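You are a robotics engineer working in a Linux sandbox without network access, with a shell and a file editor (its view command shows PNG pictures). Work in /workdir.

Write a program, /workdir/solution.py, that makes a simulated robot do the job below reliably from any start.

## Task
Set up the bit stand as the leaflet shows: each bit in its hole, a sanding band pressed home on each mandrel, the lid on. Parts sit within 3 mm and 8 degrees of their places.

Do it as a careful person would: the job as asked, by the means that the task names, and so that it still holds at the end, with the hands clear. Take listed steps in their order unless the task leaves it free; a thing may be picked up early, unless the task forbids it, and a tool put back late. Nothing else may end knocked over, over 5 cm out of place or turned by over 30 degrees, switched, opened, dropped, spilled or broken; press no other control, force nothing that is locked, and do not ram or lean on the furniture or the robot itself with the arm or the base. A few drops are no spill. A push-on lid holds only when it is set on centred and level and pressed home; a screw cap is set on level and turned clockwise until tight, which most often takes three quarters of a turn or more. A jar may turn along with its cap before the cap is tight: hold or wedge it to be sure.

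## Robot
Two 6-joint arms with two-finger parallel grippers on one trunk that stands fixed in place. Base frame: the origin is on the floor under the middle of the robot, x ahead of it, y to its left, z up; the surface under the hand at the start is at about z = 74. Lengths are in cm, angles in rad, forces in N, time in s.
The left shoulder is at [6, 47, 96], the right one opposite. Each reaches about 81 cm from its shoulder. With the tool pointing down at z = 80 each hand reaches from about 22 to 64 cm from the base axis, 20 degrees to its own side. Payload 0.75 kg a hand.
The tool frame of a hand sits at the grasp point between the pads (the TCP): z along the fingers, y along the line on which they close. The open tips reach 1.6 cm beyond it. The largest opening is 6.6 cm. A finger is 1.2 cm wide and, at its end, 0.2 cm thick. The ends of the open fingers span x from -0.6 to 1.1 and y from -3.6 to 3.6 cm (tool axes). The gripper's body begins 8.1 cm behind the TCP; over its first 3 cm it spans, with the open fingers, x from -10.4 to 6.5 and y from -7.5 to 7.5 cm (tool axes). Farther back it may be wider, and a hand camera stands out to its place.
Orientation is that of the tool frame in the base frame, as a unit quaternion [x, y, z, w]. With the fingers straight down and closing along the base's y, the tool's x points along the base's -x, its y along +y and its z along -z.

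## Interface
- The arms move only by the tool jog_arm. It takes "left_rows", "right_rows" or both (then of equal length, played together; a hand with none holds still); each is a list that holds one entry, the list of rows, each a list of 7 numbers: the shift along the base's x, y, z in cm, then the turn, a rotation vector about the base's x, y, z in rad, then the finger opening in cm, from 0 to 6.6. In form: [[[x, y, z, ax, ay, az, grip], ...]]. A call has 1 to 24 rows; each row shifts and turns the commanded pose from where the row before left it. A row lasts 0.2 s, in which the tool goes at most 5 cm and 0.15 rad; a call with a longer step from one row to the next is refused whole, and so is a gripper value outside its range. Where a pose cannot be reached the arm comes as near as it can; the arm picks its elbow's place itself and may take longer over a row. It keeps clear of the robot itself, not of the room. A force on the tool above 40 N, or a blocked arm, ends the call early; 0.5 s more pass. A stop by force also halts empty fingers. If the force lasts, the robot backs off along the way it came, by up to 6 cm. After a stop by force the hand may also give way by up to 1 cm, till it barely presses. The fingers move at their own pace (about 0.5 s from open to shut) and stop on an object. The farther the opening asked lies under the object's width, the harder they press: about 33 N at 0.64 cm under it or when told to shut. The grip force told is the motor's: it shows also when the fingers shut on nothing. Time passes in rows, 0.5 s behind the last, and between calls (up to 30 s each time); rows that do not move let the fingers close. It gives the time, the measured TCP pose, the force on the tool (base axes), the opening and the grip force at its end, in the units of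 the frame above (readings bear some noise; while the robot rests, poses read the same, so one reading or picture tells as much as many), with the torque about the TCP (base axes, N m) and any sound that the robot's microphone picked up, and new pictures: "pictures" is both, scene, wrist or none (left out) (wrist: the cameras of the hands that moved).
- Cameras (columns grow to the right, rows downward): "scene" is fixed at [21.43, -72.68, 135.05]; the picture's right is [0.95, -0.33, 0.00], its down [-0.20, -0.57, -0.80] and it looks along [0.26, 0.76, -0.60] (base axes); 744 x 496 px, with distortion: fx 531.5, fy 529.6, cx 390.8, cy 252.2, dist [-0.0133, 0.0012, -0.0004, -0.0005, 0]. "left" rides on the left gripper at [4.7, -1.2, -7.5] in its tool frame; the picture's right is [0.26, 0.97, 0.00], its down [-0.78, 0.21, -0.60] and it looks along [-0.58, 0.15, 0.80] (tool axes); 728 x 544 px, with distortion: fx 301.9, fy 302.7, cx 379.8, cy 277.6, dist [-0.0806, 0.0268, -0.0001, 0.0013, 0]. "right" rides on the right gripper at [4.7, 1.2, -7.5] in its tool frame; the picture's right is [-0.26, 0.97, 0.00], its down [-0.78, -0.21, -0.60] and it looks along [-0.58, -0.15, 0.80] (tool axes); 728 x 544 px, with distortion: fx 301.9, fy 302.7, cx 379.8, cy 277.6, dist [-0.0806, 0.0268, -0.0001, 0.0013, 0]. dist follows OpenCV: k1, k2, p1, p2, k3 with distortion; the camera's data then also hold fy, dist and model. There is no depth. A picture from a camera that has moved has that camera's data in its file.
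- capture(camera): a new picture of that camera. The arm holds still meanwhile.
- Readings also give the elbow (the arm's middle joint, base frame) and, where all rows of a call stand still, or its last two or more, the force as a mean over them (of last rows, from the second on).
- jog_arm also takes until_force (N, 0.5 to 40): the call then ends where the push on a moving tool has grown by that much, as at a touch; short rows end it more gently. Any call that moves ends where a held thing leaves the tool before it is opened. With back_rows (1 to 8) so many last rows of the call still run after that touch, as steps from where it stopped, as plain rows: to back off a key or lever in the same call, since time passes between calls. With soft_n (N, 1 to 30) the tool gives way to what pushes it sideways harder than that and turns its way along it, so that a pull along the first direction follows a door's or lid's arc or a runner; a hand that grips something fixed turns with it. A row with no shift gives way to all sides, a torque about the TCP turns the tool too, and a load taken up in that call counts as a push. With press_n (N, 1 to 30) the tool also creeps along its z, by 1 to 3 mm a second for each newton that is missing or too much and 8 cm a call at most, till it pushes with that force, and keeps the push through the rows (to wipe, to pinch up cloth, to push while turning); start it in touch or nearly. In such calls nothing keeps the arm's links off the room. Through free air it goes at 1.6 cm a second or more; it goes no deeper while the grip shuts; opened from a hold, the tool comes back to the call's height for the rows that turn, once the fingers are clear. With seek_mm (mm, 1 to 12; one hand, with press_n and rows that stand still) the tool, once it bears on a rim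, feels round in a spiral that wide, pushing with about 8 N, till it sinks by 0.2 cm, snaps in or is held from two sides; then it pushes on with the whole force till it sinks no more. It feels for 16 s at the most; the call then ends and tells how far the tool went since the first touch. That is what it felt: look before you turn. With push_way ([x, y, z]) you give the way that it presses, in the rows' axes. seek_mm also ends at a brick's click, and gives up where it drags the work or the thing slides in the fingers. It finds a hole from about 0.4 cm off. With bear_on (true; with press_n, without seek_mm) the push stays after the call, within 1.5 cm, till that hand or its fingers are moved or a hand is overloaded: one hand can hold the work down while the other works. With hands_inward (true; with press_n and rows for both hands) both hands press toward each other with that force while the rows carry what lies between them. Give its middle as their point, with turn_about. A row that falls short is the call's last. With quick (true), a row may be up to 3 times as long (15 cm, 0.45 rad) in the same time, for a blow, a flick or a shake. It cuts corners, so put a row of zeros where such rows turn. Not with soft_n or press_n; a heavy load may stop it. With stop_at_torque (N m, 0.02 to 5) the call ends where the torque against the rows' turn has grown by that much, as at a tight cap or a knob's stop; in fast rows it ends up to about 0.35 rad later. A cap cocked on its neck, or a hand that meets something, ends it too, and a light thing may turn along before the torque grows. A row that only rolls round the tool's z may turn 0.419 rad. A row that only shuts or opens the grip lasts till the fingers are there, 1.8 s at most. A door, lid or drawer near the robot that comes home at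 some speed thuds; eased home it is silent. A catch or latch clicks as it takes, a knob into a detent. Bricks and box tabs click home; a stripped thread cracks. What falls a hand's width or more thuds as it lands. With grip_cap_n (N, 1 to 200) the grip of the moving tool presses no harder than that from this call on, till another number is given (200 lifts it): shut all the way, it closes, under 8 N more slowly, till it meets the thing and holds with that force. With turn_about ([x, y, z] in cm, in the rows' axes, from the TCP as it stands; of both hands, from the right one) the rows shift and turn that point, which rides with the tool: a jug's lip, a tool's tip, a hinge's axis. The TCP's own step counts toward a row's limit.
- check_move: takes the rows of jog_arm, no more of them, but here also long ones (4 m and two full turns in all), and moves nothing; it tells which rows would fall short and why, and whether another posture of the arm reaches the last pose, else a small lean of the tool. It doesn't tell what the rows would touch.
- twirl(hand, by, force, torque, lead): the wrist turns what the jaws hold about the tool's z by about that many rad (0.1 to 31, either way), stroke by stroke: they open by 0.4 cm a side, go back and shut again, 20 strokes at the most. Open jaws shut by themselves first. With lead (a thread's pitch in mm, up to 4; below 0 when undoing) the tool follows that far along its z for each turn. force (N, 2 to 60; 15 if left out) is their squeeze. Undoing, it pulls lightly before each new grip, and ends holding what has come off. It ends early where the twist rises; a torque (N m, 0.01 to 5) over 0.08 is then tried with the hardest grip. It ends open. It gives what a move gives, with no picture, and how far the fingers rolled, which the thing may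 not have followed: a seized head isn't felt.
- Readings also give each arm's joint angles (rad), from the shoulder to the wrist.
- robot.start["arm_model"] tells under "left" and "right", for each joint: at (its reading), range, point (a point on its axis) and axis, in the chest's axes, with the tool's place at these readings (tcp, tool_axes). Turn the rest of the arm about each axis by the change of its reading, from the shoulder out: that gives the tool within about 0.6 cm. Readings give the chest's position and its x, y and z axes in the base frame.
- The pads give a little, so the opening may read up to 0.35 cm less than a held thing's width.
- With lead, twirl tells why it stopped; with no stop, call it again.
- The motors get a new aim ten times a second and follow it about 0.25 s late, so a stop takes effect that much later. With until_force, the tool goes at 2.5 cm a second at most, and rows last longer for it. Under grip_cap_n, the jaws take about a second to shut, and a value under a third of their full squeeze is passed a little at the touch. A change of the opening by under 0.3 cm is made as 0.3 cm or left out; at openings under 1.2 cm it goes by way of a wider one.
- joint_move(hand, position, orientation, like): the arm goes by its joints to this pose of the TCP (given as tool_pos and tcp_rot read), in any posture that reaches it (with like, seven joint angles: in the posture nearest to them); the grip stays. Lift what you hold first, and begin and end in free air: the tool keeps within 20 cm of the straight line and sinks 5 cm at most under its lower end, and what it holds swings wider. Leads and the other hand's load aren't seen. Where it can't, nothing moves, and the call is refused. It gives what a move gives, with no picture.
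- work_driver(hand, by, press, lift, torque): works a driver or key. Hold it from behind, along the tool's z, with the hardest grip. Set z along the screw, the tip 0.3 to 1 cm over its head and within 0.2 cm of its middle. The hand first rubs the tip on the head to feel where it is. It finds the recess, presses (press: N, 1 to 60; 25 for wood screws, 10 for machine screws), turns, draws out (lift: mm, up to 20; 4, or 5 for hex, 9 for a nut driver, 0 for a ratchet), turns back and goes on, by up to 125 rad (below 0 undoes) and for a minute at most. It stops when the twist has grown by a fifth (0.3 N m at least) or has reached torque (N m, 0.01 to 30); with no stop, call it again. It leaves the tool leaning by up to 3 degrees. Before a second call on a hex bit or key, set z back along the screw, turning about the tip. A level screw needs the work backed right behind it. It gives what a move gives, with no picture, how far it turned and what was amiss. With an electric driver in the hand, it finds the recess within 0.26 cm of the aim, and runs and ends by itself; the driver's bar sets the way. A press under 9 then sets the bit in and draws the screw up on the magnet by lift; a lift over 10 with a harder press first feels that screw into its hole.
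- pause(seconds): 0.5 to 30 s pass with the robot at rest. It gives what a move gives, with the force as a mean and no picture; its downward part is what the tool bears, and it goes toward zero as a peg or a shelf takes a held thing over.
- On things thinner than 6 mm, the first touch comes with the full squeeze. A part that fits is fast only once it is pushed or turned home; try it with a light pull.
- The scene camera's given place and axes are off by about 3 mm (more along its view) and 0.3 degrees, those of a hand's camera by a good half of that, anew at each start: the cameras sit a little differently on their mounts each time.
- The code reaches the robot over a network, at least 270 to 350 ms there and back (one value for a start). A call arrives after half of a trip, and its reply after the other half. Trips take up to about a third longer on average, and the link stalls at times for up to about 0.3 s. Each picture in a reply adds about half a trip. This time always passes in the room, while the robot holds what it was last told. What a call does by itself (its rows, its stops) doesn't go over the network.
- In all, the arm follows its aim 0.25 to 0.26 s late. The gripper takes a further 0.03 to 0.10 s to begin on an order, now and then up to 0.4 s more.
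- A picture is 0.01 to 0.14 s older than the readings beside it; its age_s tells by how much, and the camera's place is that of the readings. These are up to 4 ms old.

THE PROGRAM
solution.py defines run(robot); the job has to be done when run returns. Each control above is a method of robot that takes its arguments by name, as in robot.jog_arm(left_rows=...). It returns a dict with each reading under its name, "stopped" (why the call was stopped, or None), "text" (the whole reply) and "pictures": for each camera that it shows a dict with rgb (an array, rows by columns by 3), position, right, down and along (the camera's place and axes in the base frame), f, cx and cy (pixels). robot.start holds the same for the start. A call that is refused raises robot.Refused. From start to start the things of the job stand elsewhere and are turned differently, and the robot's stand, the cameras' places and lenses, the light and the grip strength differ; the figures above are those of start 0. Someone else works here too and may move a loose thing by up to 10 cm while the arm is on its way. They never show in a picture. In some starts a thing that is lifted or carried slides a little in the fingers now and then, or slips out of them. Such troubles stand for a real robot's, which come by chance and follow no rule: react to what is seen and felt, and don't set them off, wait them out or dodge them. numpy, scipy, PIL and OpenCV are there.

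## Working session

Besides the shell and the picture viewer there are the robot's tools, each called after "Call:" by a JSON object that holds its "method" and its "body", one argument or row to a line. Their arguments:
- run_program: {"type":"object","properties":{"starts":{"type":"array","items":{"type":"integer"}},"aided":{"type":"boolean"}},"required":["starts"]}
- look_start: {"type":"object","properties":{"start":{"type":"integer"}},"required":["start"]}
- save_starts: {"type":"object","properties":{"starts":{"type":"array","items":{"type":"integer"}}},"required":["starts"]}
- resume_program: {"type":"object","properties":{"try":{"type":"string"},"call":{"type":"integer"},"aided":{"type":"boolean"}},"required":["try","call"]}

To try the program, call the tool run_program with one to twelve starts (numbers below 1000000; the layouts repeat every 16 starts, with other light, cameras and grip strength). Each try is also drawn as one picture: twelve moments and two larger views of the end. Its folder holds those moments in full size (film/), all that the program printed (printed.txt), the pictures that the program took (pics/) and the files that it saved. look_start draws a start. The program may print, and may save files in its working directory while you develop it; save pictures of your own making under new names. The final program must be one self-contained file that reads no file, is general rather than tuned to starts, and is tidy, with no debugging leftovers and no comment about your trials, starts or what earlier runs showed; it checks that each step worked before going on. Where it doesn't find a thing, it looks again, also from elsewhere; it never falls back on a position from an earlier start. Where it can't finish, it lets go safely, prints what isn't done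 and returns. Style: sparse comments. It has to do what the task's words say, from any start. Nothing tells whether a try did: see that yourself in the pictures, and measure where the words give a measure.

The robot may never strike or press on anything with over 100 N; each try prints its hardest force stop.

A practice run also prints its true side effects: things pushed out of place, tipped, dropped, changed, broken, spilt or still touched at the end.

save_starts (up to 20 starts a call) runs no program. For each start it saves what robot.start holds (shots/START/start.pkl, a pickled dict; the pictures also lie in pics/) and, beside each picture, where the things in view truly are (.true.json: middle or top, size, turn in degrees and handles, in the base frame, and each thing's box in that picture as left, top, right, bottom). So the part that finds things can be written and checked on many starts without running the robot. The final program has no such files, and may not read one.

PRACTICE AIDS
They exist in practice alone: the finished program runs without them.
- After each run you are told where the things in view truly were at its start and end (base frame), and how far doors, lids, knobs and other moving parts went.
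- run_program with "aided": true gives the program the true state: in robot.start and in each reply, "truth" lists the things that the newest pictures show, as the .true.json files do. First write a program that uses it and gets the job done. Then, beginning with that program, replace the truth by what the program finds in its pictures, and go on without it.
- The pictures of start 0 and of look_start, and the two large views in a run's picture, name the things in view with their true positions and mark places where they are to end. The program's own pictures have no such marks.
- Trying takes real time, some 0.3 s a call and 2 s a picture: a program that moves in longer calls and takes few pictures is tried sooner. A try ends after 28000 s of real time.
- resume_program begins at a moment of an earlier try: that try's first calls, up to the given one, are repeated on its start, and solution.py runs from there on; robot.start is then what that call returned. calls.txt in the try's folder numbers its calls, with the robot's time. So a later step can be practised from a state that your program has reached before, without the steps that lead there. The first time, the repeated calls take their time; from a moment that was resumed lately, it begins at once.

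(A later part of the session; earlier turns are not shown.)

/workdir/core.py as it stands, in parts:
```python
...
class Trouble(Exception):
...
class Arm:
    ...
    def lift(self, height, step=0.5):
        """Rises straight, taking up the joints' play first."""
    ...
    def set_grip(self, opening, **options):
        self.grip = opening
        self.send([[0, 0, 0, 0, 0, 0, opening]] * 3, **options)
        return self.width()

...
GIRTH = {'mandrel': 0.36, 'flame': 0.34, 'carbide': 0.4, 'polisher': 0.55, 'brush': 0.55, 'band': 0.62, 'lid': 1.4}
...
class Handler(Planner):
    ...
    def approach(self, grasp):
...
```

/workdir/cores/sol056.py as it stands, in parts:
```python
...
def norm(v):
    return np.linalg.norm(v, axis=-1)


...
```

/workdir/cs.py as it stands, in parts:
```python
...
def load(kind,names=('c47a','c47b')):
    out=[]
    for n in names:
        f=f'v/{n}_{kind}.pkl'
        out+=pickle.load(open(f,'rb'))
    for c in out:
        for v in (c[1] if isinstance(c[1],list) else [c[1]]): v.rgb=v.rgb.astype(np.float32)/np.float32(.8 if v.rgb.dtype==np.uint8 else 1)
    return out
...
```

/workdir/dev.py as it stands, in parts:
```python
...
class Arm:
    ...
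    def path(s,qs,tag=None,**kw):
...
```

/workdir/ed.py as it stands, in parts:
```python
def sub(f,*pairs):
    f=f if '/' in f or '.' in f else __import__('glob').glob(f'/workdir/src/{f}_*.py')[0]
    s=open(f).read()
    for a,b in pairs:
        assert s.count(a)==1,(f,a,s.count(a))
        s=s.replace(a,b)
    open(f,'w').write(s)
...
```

```bash
cd /workdir && sed -n 1407,1416p runs/057_start75/calls.txt | cut -c1-200; cat dev.py; cat dv.py | head -120; cat pick.py; python u31.py
```

```text
1407 2241.8 s jog_arm
1408 2242.9 s jog_arm
1409 2244.0 s jog_arm
1410 2247.1 s jog_arm
1411 2248.5 s jog_arm
1412 2250.0 s jog_arm
1413 2251.2 s jog_arm
1414 2252.2 s jog_arm
1415 2253.5 s jog_arm
1416 2254.6 s jog_arm
import numpy as np, pickle
from kin import *
import os
class Pics:
    def __init__(s,pics):
        s.path=os.path.abspath('pics.bin'); s.names=list(pics)
        with open(s.path,'ab') as f: s.at=f.tell(); pickle.dump(pics,f)
    def __contains__(s,k): return k in s.names
    def __getitem__(s,k):
        with open(s.path,'rb') as f: f.seek(s.at); return pickle.load(f)[k]
class Log:
    def __init__(s,robot): s.r=robot; s.log=[('start',{},robot.start,None)]; s.start=robot.start; s.Refused=robot.Refused; s.tag=None
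    def __getattr__(s,n):
        def f(**kw):
            r=getattr(s.r,n)(**kw); q=dict(r)
            if isinstance(q.get('pictures'),dict) and q['pictures'] and type(s.r).__name__!='Replay': q['pictures']=Pics(q['pictures'])
            s.log.append((n,kw,q,s.tag))
            if len(s.log)%300==0 and type(s.r).__name__!='Replay': s.save()
            return r
        return f
    def save(s): pickle.dump(s.log,open('log.pkl','wb'))
class Arm:
    def __init__(s,robot,h):
        s.robot=robot; s.h=h; s.k=Kin(h,robot.start['chest position']); s.r=robot.start
        s.p=np.array(s.r[h+'_tool_pos']); s.R=Rot.from_quat(s.r[h+'_tcp_rot']).as_matrix(); s.grip=6.6
        s.qc=s.k.ik(s.p,s.R)
    def q(s): return np.delete(s.r[s.h+'_joint angles'],2)
    def path(s,qs,tag=None,**kw):
        rows=[]
        for q in qs:
            p,R=s.k.fk(q); rows.append([*map(float,p-s.p),*map(float,Rot.from_matrix(R@s.R.T).as_rotvec()),s.grip]); s.p,s.R=p,R
        s.qc=np.array(qs[-1]); s.robot.tag=(s.h,s.qc.copy(),tag)
        while rows:
            k=dict(kw) if len(rows)<=24 else {}
            s.r=s.robot.jog_arm(**{s.h+'_rows':[rows[:24]]},**k); rows=rows[24:]
            if s.r['stopped']: print('STOP',s.r['stopped'])
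        return s.r
    def goq(s,q,n=None,**kw):
        p,R=s.k.fk(q)
        n=n or int(max(np.linalg.norm(p-s.p)/2.5,np.linalg.norm(Rot.from_matrix(R@s.R.T).as_rotvec())/0.1,np.abs(q-s.qc).max()/0.1))+1
        return s.path([s.qc+(q-s.qc)*(i+1)/n for i in range(n)],**kw)
    def go(s,p,R,**kw): return s.goq(s.k.ik(np.array(p,float),R),**kw)
"""dev helpers: tracing of core"""
import core, dbg, cv2, numpy as np, time, pickle
from core import *
np.set_printoptions(precision=2,suppress=True,linewidth=200)
class D: n=0; T={}; truth=[]; views=[]; S=None; pics=True
def save(im,name):
    D.n+=1
    if D.pics: cv2.imwrite(f'd{D.n:03d}_{name}.jpg',im,[cv2.IMWRITE_JPEG_QUALITY,90])
def wrapm(cls,name,after):
    f=getattr(cls,name)
    def g(*a,**k):
        r=f(*a,**k); after(r,*a,**k); return r
    setattr(cls,name,g)
def upd(r,link,**k):
    t=link.reply.get('truth')
    if t and k.get('pictures'):
        D.truth=t
        for x in t: D.T[x['name']]=x
wrapm(Link,'jog',upd)
def near(p,r=3): return [(t['name'],t['centre'],t['tilt'],t['yaw']) for t in D.truth if np.linalg.norm(np.array(t['centre'][:2])-p[:2])<r and t['size'][0]<2]
def shade(view):
    v=copy.copy(view); v.rgb=view.rgb*np.where(view.hidden[...,None]>0,[.8,.8,1.15],1); return v
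def refined(r,thing,views,*a,**k):
    arm=thing.carrier if isinstance(thing.carrier,Arm) else None
    if arm and not k.get('final') or k.get('reaches')==[1.5]: return
    print('   refine',thing,'%.2f'%r,'axis',thing.axis(),'t',thing.t, ('R',thing.R[:,2],'w',arm.width(),'true',[x[1:3] for x in near(thing.at(LENGTH[thing.kind]/2),.8) if x[1][2]>thing.at(0)[2]+.3]) if arm else '','#%d'%(D.n+1))
    box=int(np.clip(LENGTH.get(thing.kind,4)*20,40,80)) if thing.kind!='lid' else 280
    save(np.hstack([dbg.draw(shade(v),[thing.model(v.o)],box,200/box,rot=True) for v in views]),str(thing).replace(' ','_'))
wrapm(Thing,'refine',refined)
def mkmh(_mh):
    def mh(arm,views):
        r=_mh(arm,views); refined(r,arm.held,views,final=True); return r
    return staticmethod(mh)
for _n in ('measure_hold','measure_bit','measure_band'):
    if hasattr(Handler,_n): setattr(Handler,_n,mkmh(getattr(Handler,_n)))
def offs(r,th,view,sigma):
    if not th.sunk: return
    p=copy.copy(th); p.put(th.at(0)+r[0],th.pose()[1],None); print('   offset',th,r[0]*10,'%.2f'%r[1],'#%d'%(D.n+1))
    save(dbg.draw(shade(view),[p.model(view.o)],80,2.5,rot=True),'offset')
if hasattr(Thing,'offset'):
    wrapm(Thing,'offset',offs)
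    _ce=Arm.centre
    def ce(arm,local,goal):
        n=len(arm.link.robot.log); a=(arm.point(local)-goal)@arm.pose()[1]*10; _ce(arm,local,goal); print('   centre',a,(arm.point(local)-goal)@arm.pose()[1]*10,len(arm.link.robot.log)-n)
    Arm.centre=ce
    wrapm(Arm,'rock',lambda r,arm,l:print('  ROCK',arm.width()))
def keep(v,th):
    v=copy.copy(v); v.arm=None; pickle.dump((v,Thing(th.kind,*th.pose(),None,th.colour)),open(f'case{D.n+1}.pkl','wb'))
def reg(r,S,view,thing,*a,**k):
    if not r: print(' NOT registered',view.arm.side,thing,'#%d'%(D.n+1)); keep(S.clear_of(view,thing),thing); save(dbg.draw(shade(view),[thing.model(view.o)],None,1,rot=True),'unreg')
    elif D.verbose: print('   reg',view.arm.side,thing,'bias',view.arm.bias*10)
D.verbose=False
_al=Scene.align
def al(view,thing,sigma):
    b=view.arm.bias; r=_al(view,thing,sigma); print('   align',thing,'%.2f'%r,(view.arm.bias-b)*10,'#%d'%(D.n+1))
    save(dbg.draw(shade(view),[thing.model(view.o)],50,4,rot=True),'align'); return r
Scene.align=staticmethod(al)
wrapm(Scene,'register',reg)
wrapm(Arm,'set_grip',lambda r,arm,o,**k:print('   grip',o,k,r,arm.read('grasp_force')))
def stopd(r,link,**k):
    if r: print('   STOP',r)
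    if 'heard' in link.reply['text'] or 'sound' in link.reply['text']: print('   SOUND',[l for l in link.reply['text'].split('\n') if 'heard' in l or 'sound' in l])
wrapm(Link,'jog',stopd)
def pressed(r,link,**k):
    if 'until_force' in k: print('   until',r,link.reply['right_tool_pos'],link.reply['right_contact_force'])
    if 'press_n' in k:
        arm=D.S.left if 'left_rows' in k else D.S.right; q=link.reply
        print('   press',k['press_n'],arm.held and (arm.held.at(0)-D.S.base.at(0))[2].round(2),arm.point(TIP),arm.read('contact_force'),q.get(arm.side+'_mean force'),q.get('heard'),q['stopped'],'w',arm.width(),arm.read('grasp_force'))
wrapm(Link,'jog',pressed)
def chosen(g,S,thing,*a): print('   chose',thing,g.arm.side,'staged' if g.staged else 'direct','tilt %.2f'%np.arccos(-g.R()[2,2]),'open',g.opening,'at',thing.at(0),'call',len(S.link.robot.log))
wrapm(Planner,'choose',chosen)

_sink=Arm.sink
def sink(arm,local,goal,*a,**k):
    n=len(arm.link.robot.log); r=_sink(arm,local,goal,*a,**k)
    print('   sink',r,(arm.point(local)-goal)*10,'push %.1f'%arm.push(),'calls',len(arm.link.robot.log)-n); return r
Arm.sink=sink

def resume(robot,run,name='state'):
    S,*rest=pickle.load(open(f'/workdir/runs/{run}/{name}.pkl','rb')); S.link.robot=robot; S.link.reply=robot.start; D.S=S; S.__class__=Job; S.link.snapped=False; S.fast=getattr(S,'fast',set()); S.dice=np.random.default_rng(0); S.unrest=0.0; S.checked=getattr(S,'checked',set(S.done.values()))
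    for s in S.calibration.sights: s.moved=getattr(s,'moved',False)
    for t in S.things: t.hole=getattr(t,'hole',None) or (t.sunk and min(BACK_ROW+FRONT_ROW+SLOTS,key=lambda h:norm(t.t[:2]-h)))
    for t in S.things: t.keyed=getattr(t,'keyed',t.kind!='band')
    for a in S.arms:
        if not hasattr(a,'slack'): a.slack=np.zeros(6)
    return (S,*rest)
def checkpoint(S,*rest,name='state.pkl',base=0):
    robot=S.link.robot; S.link.robot=None; pickle.dump((S,*rest,base+len(robot.log)-1),open(name,'wb')); S.link.robot=robot
def tr(name):
    t=[x for x in D.truth if name in x['name']]
    return [(x['centre'],x['tilt'],x['yaw']) for x in t]

_lift=Arm.lift
def lift(arm,h,*a,**k):
    p=arm.point(TIP); r=_lift(arm,h,*a,**k); print('   lift %.1f'%h,(arm.point(TIP)-p)*10); return r
Arm.lift=lift
_press=Arm.press
def press(arm,local,force):
    n=len(arm.link.robot.log); r=_press(arm,local,force); L=arm.link.robot.log[n:]
    print('   pressed',arm.link.snapped,arm.side,'tilt %.2f'%np.arccos(-arm.pose()[1][2,2]),'over' if arm.pose()[1][2,0]>0 else 'under','free',arm.free,[round(l[2][arm.side+'_contact_force'][2]-arm.free) for l in L],'lat',L[max(len(L)-2,0)][2][arm.side+'_contact_force'][:2]); return r
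Arm.press=press
def lidm(r,S,arm,*a):
    lid=arm.held; T=[x for x in D.truth if 'lid' in x['name']]; B=[x for x in D.truth if 'base' in x['name']]
    print('   lid %.2f'%r,'rel',(lid.at(2.9)-S.base.at(1.3)),'turn',rotvec(S.squaring(lid))*1e3,'true',T and B and (np.array(T[0]['centre'])-B[0]['centre'],T[0]['tilt'],T[0]['yaw']-B[0]['yaw']))
wrapm(Handler,'measure_lid',lidm)
_r=Thing.refine
def r2(th,views,*a,**k):
    r=_r(th,views,*a,**k)
    if th.kind=='lid': save(np.hstack([dbg.draw(v,[th.model(v.o)],None,1,gamma=1,rot=True) for v in views]),'lid')
    return r
Thing.refine=r2
_si=Sight.__init__
D.scores=[]
def si(s,view,thing,search,sigma):
    _si(s,view,thing,search,sigma); D.scores.append((thing.kind,search,round(s.score,2),int(s.count)))
Sight.__init__=si
def shown(r,S,thing,view):
    print('   shown',thing,r,view.arm.side,'#%d'%D.n)
wrapm(Job,'shown',shown)
def spotted(b,S,view,kind):
def exp(s): return 'exp25' if s%2==0 else 'exp20'
band mandrel 117 w1 [0.46, 0.48, 0.49, 0.51, 0.56] w2 [0.43, 0.46, 0.52]
carbide barrel 29 w1 [0.53, 0.538, 0.55, 0.57, 0.57] w2 [0.49, 0.52, 0.55]
ceramic flame  29 w1 [0.46, 0.48, 0.49, 0.512, 0.61] w2 [0.42, 0.46, 0.5]
force [2.8 4.2 6.7]
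('054_start38', 1759, 'carbide barrel', [0.54, 0.54, 0.51]) [1.2 1.6 0.9] [-3.   0.3  0. ]
('055_start50', 109, 'band mandrel', [0.52, 0.52, 0.48]) [7.3 6.4 5.8] [0. 0. 0.]
('055_start50', 227, 'band mandrel', [0.52, 0.52, 0.48]) [5.2 4.9 6.5] [0. 0. 0.]
('055_start58', 258, 'band mandrel', [0.5, 0.5, 0.45]) [0.7 1.5 1. ] [2.  0.5 0. ]
('057_start75', 186, 'band mandrel', [0.49, 0.49, 0.46]) [1.2 1.  1.4] [-1.   0.4  0. ]
('057_start75', 1412, 'ceramic flame ', [0.59, 0.61, 0.46]) [7.4 8.7 3.1] [-21.   1.   0.]
```

```bash
cd /workdir && cmp solution.py cores/sol056.py && cat > solution.py <<'E'
import sys; sys.path.append('/workdir')
import dev
def run(robot):
    def tell(tag, r):
        print(tag, r['left_grip_width'], r['left_contact_force'], [(t['name'], t['centre'], t['yaw'], t['tilt']) for t in r.get('truth', []) if 'board' in t['name'] or 'flame' in t['name']])
    tell('start', robot.start)
    tell('shut', robot.jog_arm(left_rows=[[[0,0,0,0,0,0,0]]], pictures='wrist'))
    tell('open', robot.jog_arm(left_rows=[[[0,0,0,0,0,0,2.0]]*3], pictures='wrist'))
    for cap in (12, 12, 200):
        tell(cap, robot.jog_arm(left_rows=[[[0,0,0,0,0,0,0]]*3], pictures='wrist', grip_cap_n=cap))
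E
python - <<'E'
import pickle,sys
sys.path.append('/workdir')
L=pickle.load(open('/workdir/runs/057_start75/log.pkl','rb'))
for i in (1402,1409,1419):
    print(i,[(t['name'], t['centre'], t['yaw'], t['tilt']) for t in L[i][2].get('truth', []) if 'board' in t['name'] or 'flame' in t['name']])
E
```

```text
1402 [('ceramic flame bit', [53.8, 29.7, 77.1], -80.0, 0), ('bit board', [51.5, 31.1, 75.2], -80.0, 0)]
1409 [('ceramic flame bit', [53.8, 29.7, 77.1], -80.0, 0), ('bit board', [51.5, 31.1, 75.2], -80.0, 0)]
1419 [('ceramic flame bit', [54.2, 29.4, 78.2], -96.0, 2), ('bit board', [52.4, 31.6, 75.2], -101.0, 0)]
```

Call:
{"method": "resume_program", "body": {
  "try": "057_start75",
  "call": 1411,
  "aided": true
}}

```text
start 75: the program ran to its end; ended at 2258 s after 5 calls; force stops 0; side effects: fb flame is still touched; picture: runs/058_start75/film.png
truly, at the start (base frame, cm): bit stand base middle [46.8, 11.3, 75.3], turned -92.0 degrees; ceramic flame bit middle [53.0, 29.8, 77.1], turned -81.0 degrees; carbide barrel bit middle [47.9, 36.3, 77.0], turned -81.0 degrees; silicone polisher bit middle [49.6, 25.6, 77.2], turned -81.0 degrees; nylon brush bit middle [52.4, 33.4, 77.1], turned -81.0 degrees; band mandrel middle [48.5, 32.7, 77.0], turned -81.0 degrees; band mandrel middle [49.1, 29.2, 77.0], turned -81.0 degrees; band mandrel middle [51.9, 36.9, 77.0], turned -81.0 degrees; band mandrel middle [53.6, 26.2, 77.0], turned -81.0 degrees; bit stand lid middle [53.2, -27.9, 77.7], turned 77.0 degrees; brown sanding band middle [50.3, -6.4, 74.4], turned -155.0 degrees; yellow sanding band middle [55.5, 13.3, 74.4], turned 96.0 degrees; pink sanding band middle [46.9, -6.3, 74.4], turned -55.0 degrees; blue sanding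 band middle [45.5, -12.9, 74.4], turned -23.0 degrees; bit board middle [50.8, 31.2, 75.2], turned -81.0 degrees; band board middle [48.7, -26.3, 74.6], turned -89.0 degrees
truly, at the end (base frame, cm): bit stand base middle [46.8, 11.3, 75.3], turned -92.0 degrees; ceramic flame bit middle [53.6, 29.4, 77.1], turned -95.0 degrees; carbide barrel bit middle [50.7, 37.2, 77.0], turned -123.0 degrees; silicone polisher bit middle [49.1, 26.5, 77.2], turned -92.0 degrees; nylon brush bit middle [54.1, 32.9, 77.1], turned -107.0 degrees; band mandrel middle [48.6, 13.0, 77.0], turned -93.0 degrees; band mandrel middle [48.6, 16.4, 77.0], turned -94.0 degrees; band mandrel middle [48.3, 6.1, 77.0], turned -111.0 degrees; band mandrel middle [48.5, 9.6, 77.0], turned -96.0 degrees; bit stand lid middle [53.2, -27.9, 77.7], turned 77.0 degrees; brown sanding band middle [48.6, 16.4, 78.3], turned 30.0 degrees; yellow sanding band middle [48.6, 13.1, 78.3], turned 77.0 degrees; pink sanding band middle [48.5, 9.7, 78.3], turned 139.0 degrees; blue sanding band middle [48.3, 6.0, 78.3], turned 107.0 degrees; bit board middle [51.8, 31.5, 75.2], turned -99.0 degrees; bit stand leaflet middle [74.1, 9.7, 87.3], turned -97.0 degrees
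start 0.61 [-6.5, 7.7, 5.5] [('ceramic flame bit', [54.0, 29.5, 77.1], -85.0, 4), ('bit board', [52.0, 31.3, 75.2], -90.0, 0)]
shut 0.59 [-1.9, 2.2, 8.9] [('ceramic flame bit', [53.9, 29.4, 77.1], -93.0, 9), ('bit board', [52.1, 31.5, 75.2], -98.0, 0)]
open 1.99 [1.6, -0.5, 1.4] [('ceramic flame bit', [53.6, 29.5, 77.0], -94.0, 11), ('bit board', [51.8, 31.4, 75.2], -99.0, 0)]
12 0.49 [-3.6, 0.5, 1.7] [('ceramic flame bit', [53.6, 29.4, 77.1], -95.0, 3), ('bit board', [51.8, 31.5, 75.2], -99.0, 0)]
12 0.49 [-1.6, -0.6, 1.7] [('ceramic flame bit', [53.6, 29.4, 77.1], -95.0, 3), ('bit board', [51.8, 31.5, 75.2], -99.0, 0)]
200 0.46 [-1.6, 0.3, 1.4] [('ceramic flame bit', [53.6, 29.4, 77.1], -95.0, 3), ('bit board', [51.8, 31.5, 75.2], -99.0, 0)]
```

```bash
cd /workdir && cp cores/sol056.py solution.py && cat > u32.py <<'E'
import pickle,glob,sys,numpy as np
from scipy.spatial.transform import Rotation
np.set_printoptions(precision=2,suppress=True,linewidth=200)
A=[]
for d in sorted(glob.glob('runs/0[45]*_start*')):
    try: L=pickle.load(open(d+'/log.pkl','rb'))
    except Exception: continue
    T=None
    for k,(n,kw,r,*_) in enumerate(L):
        if r.get('truth') and kw and kw.get('pictures'): T=r['truth']
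        if T and kw and kw.get('grip_cap_n')==200 and 'left_rows' in kw and L[k-2][1].get('grip_cap_n')==12 and r['left_tool_pos'][1]>17 and 78.5<r['left_tool_pos'][2]<81.5:
            w=[L[j][2]['left_grip_width'] for j in (k-2,k-1,k)]
            tip=np.array(r['left_tool_pos'])+Rotation.from_quat(r['left_tcp_rot']).apply([.35,0,1.55])
            th=min(T,key=lambda t:np.linalg.norm(np.array(t['centre'])-tip))
            b0=[t for t in T if t['name']=='bit board']
            T2=next((x[2]['truth'] for x in L[k:] if x[1].get('pictures')),[]); b1=[t for t in T2 if t['name']=='bit board']
            dy=(b1[0]['yaw']-b0[0]['yaw'],np.linalg.norm(np.array(b1[0]['centre'])-b0[0]['centre']),b1[0]['tilt']) if b0 and b1 else (0,0,0)
            A.append((d[5:],k,th['name'][:14],w,dy))
for name in sorted({a[2] for a in A}):
    B=[a for a in A if a[2]==name]; W=np.array([a[3] for a in B]); print(name,len(B),'w0',np.sort(W[:,0])[[0,len(B)//2,-5,-4,-3,-2,-1]] if len(B)>5 else W,'w1',np.sort(W[:,1])[-5:])
for a in A:
    if abs(a[4][0])>3 or a[4][1]>0.5 or a[4][2]>1 or a[3][0]-a[3][2]>0.07: print(a[:4],np.array(a[4]))
E
python u32.py
```

```text
band mandrel 117 w0 [0.46 0.49 0.52 0.52 0.52 0.52 0.56] w1 [0.52 0.52 0.52 0.52 0.56]
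carbide barrel 29 w0 [0.53 0.55 0.56 0.57 0.57 0.57 0.57] w1 [0.56 0.57 0.57 0.57 0.57]
ceramic flame  29 w0 [0.46 0.49 0.5  0.51 0.52 0.52 0.59] w1 [0.5  0.51 0.52 0.52 0.61]
('055_start49', 1462, 'carbide barrel', [0.56, 0.56, 0.49]) [0. 0. 0.]
('055_start52', 105, 'band mandrel', [0.52, 0.52, 0.44]) [0. 0. 0.]
('055_start52', 376, 'band mandrel', [0.52, 0.52, 0.44]) [1.   0.14 0.  ]
('055_start52', 1641, 'ceramic flame ', [0.52, 0.52, 0.44]) [0. 0. 0.]
('055_start58', 258, 'band mandrel', [0.5, 0.5, 0.45]) [2.  0.5 0. ]
('057_start75', 1412, 'ceramic flame ', [0.59, 0.61, 0.46]) [-21.     1.03   0.  ]
```

```bash
cd /workdir && cat > u33.py <<'E'
import pickle,glob,sys,numpy as np
from scipy.spatial.transform import Rotation
np.set_printoptions(precision=2,suppress=True,linewidth=200)
A=[]
for d in sorted(glob.glob('runs/0[45]*_start*')):
    try: L=pickle.load(open(d+'/log.pkl','rb'))
    except Exception: continue
    T=None
    for k,(n,kw,r,*_) in enumerate(L):
        if r.get('truth') and kw and kw.get('pictures'): T=r['truth']
        if T and kw and kw.get('grip_cap_n')==24 and 'left_rows' in kw and r['left_tool_pos'][1]>17 and 78<r['left_tool_pos'][2]<81.5:
            w=r['left_grip_width']
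            tip=np.array(r['left_tool_pos'])+Rotation.from_quat(r['left_tcp_rot']).apply([.35,0,1.55])
            th=min(T,key=lambda t:np.linalg.norm(np.array(t['centre'])-tip))
            b0=[t for t in T if t['name']=='bit board']
            T2=next((x[2]['truth'] for x in L[k:] if x[1].get('pictures')),[]); b1=[t for t in T2 if t['name']=='bit board']
            dy=(b1[0]['yaw']-b0[0]['yaw'],np.linalg.norm(np.array(b1[0]['centre'])-b0[0]['centre']),b1[0]['tilt']) if b0 and b1 else (0,0,0)
            A.append((d[5:],k,th['name'][:14],w,dy))
for name in sorted({a[2] for a in A}):
    B=[a for a in A if a[2]==name]; W=np.array([a[3] for a in B]); print(name,len(B),np.sort(W))
for a in A:
    if abs(a[4][0])>1 or a[4][1]>0.3 or a[4][2]>1: print(a[:4],np.array(a[4]))
E
python u33.py; cat ed.py; cat build.py
```

```text
nylon brush bi 29 [0.77 0.78 0.78 0.78 0.78 0.78 0.78 0.78 0.78 0.78 0.78 0.79 0.79 0.79 0.79 0.79 0.79 0.79 0.8  0.8  0.8  0.8  0.8  0.8  0.8  0.8  0.8  0.81 0.81]
silicone polis 29 [0.7  0.73 0.73 0.73 0.73 0.74 0.74 0.74 0.75 0.75 0.75 0.75 0.75 0.75 0.75 0.75 0.75 0.75 0.75 0.76 0.76 0.76 0.76 0.76 0.76 0.76 0.76 0.77 0.78]
def sub(f,*pairs):
    f=f if '/' in f or '.' in f else __import__('glob').glob(f'/workdir/src/{f}_*.py')[0]
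    s=open(f).read()
    for a,b in pairs:
        assert s.count(a)==1,(f,a,s.count(a))
        s=s.replace(a,b)
    open(f,'w').write(s)
def between(f,a,b,new):
    f=f if '/' in f or '.' in f else __import__('glob').glob(f'/workdir/src/{f}_*.py')[0]
    s=open(f).read(); i=s.index(a); j=s.index(b,i) if b else len(s)
    open(f,'w').write(s[:i]+new+s[j:])
import glob,sys
files=sorted(glob.glob('/workdir/src/[a-z]_*.py'))
open('/workdir/core.py','w').write(''.join(open(f).read() for f in files).rstrip()+'\n')
```

```bash
cd /workdir && python - <<'E'
from ed import sub
sub('h',("""        self.approach(grasp)
        for force in (8, 8) if grasp.opening > 4 else (24,) if 0.5 < GIRTH[thing.kind] < 1 else (12, 12, 200):
            width = arm.set_grip(0, grip_cap_n=force)
        if width < GIRTH[thing.kind] or self.link.reply['stopped']:
            arm.set_grip(grasp.opening)
            arm.lift(3)
            raise Trouble(f'the fingers got no good hold of the {thing}')
""","""        self.approach(grasp)
        if not self.clasp(grasp):
            arm.set_grip(grasp.opening)
            arm.lift(3)
            raise Trouble(f'the fingers got no good hold of the {thing}')
"""),
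("""    def pick(self, grasp):
""","""    def clasp(self, grasp):
        \"\"\"Shuts the fingers, and tells whether they hold the thing. A bit that is wedged askew in its hole seems too wide.\"\"\"
        arm, girth = grasp.arm, GIRTH[grasp.thing.kind]
        for force in (8, 8) if grasp.opening > 4 else (24,) if 0.5 < girth < 1 else (12, 12, 200):
            width = arm.set_grip(0, grip_cap_n=force)
            if grasp.thing.sunk and force == 12 and width > girth + 0.21 + 0.5 * self.unrest:
                return False
        return width >= girth and not self.link.reply['stopped']

    def pick(self, grasp):
"""))
E
python build.py && python -m pyflakes core.py; python -c "import core" && cp core.py cores/core059.py && cp core.py solution.py && diff cores/sol056.py solution.py; sed -n 1,18p solution.py
```

```text
800,801c800,806
<     def good(self):
<         return self.score > (0.47 if self.thing.kind == 'base' else 0.42) and self.count > 60
---
>     def good(self, settled=False):
>         """Where the thing's place is settled, the sight has to be the plainer the farther it lies from there."""
>         enough = 0.47 if self.thing.kind == 'base' else 0.42
>         if settled:
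>             t, R = self.thing.pose()
>             enough = 0.36 + 0.2 * norm(slab(5, 1.7, [DECK]) @ (self.R - R).T + self.t - t).max()
>         return self.score > enough and self.count > 60
1228c1233
<         if not sight.good():
---
>         if not sight.good(thing is self.base and not learn):
1685a1691,1699
>     def clasp(self, grasp):
>         """Shuts the fingers, and tells whether they hold the thing. A bit that is wedged askew in its hole seems too wide."""
>         arm, girth = grasp.arm, GIRTH[grasp.thing.kind]
>         for force in (8, 8) if grasp.opening > 4 else (24,) if 0.5 < girth < 1 else (12, 12, 200):
>             width = arm.set_grip(0, grip_cap_n=force)
>             if grasp.thing.sunk and force == 12 and width > girth + 0.21 + 0.5 * self.unrest:
>                 return False
>         return width >= girth and not self.link.reply['stopped']
> 
1689,1691c1703
<         for force in (8, 8) if grasp.opening > 4 else (24,) if 0.5 < GIRTH[thing.kind] < 1 else (12, 12, 200):
<             width = arm.set_grip(0, grip_cap_n=force)
<         if width < GIRTH[thing.kind] or self.link.reply['stopped']:
---
>         if not self.clasp(grasp):
"""Sets up the bit stand: mandrels, sanding bands, the other bits, then the lid."""
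import contextlib
import copy
import functools
import itertools

import cv2
import numpy as np
from scipy.optimize import linear_sum_assignment
from scipy.spatial import ConvexHull, cKDTree
from scipy.spatial.transform import Rotation

TABLE = 74.0
UP = np.array([0.0, 0.0, 1.0])


# ---------------------------------------------------------------- geometry
python3.13: No module named pyflakes
```

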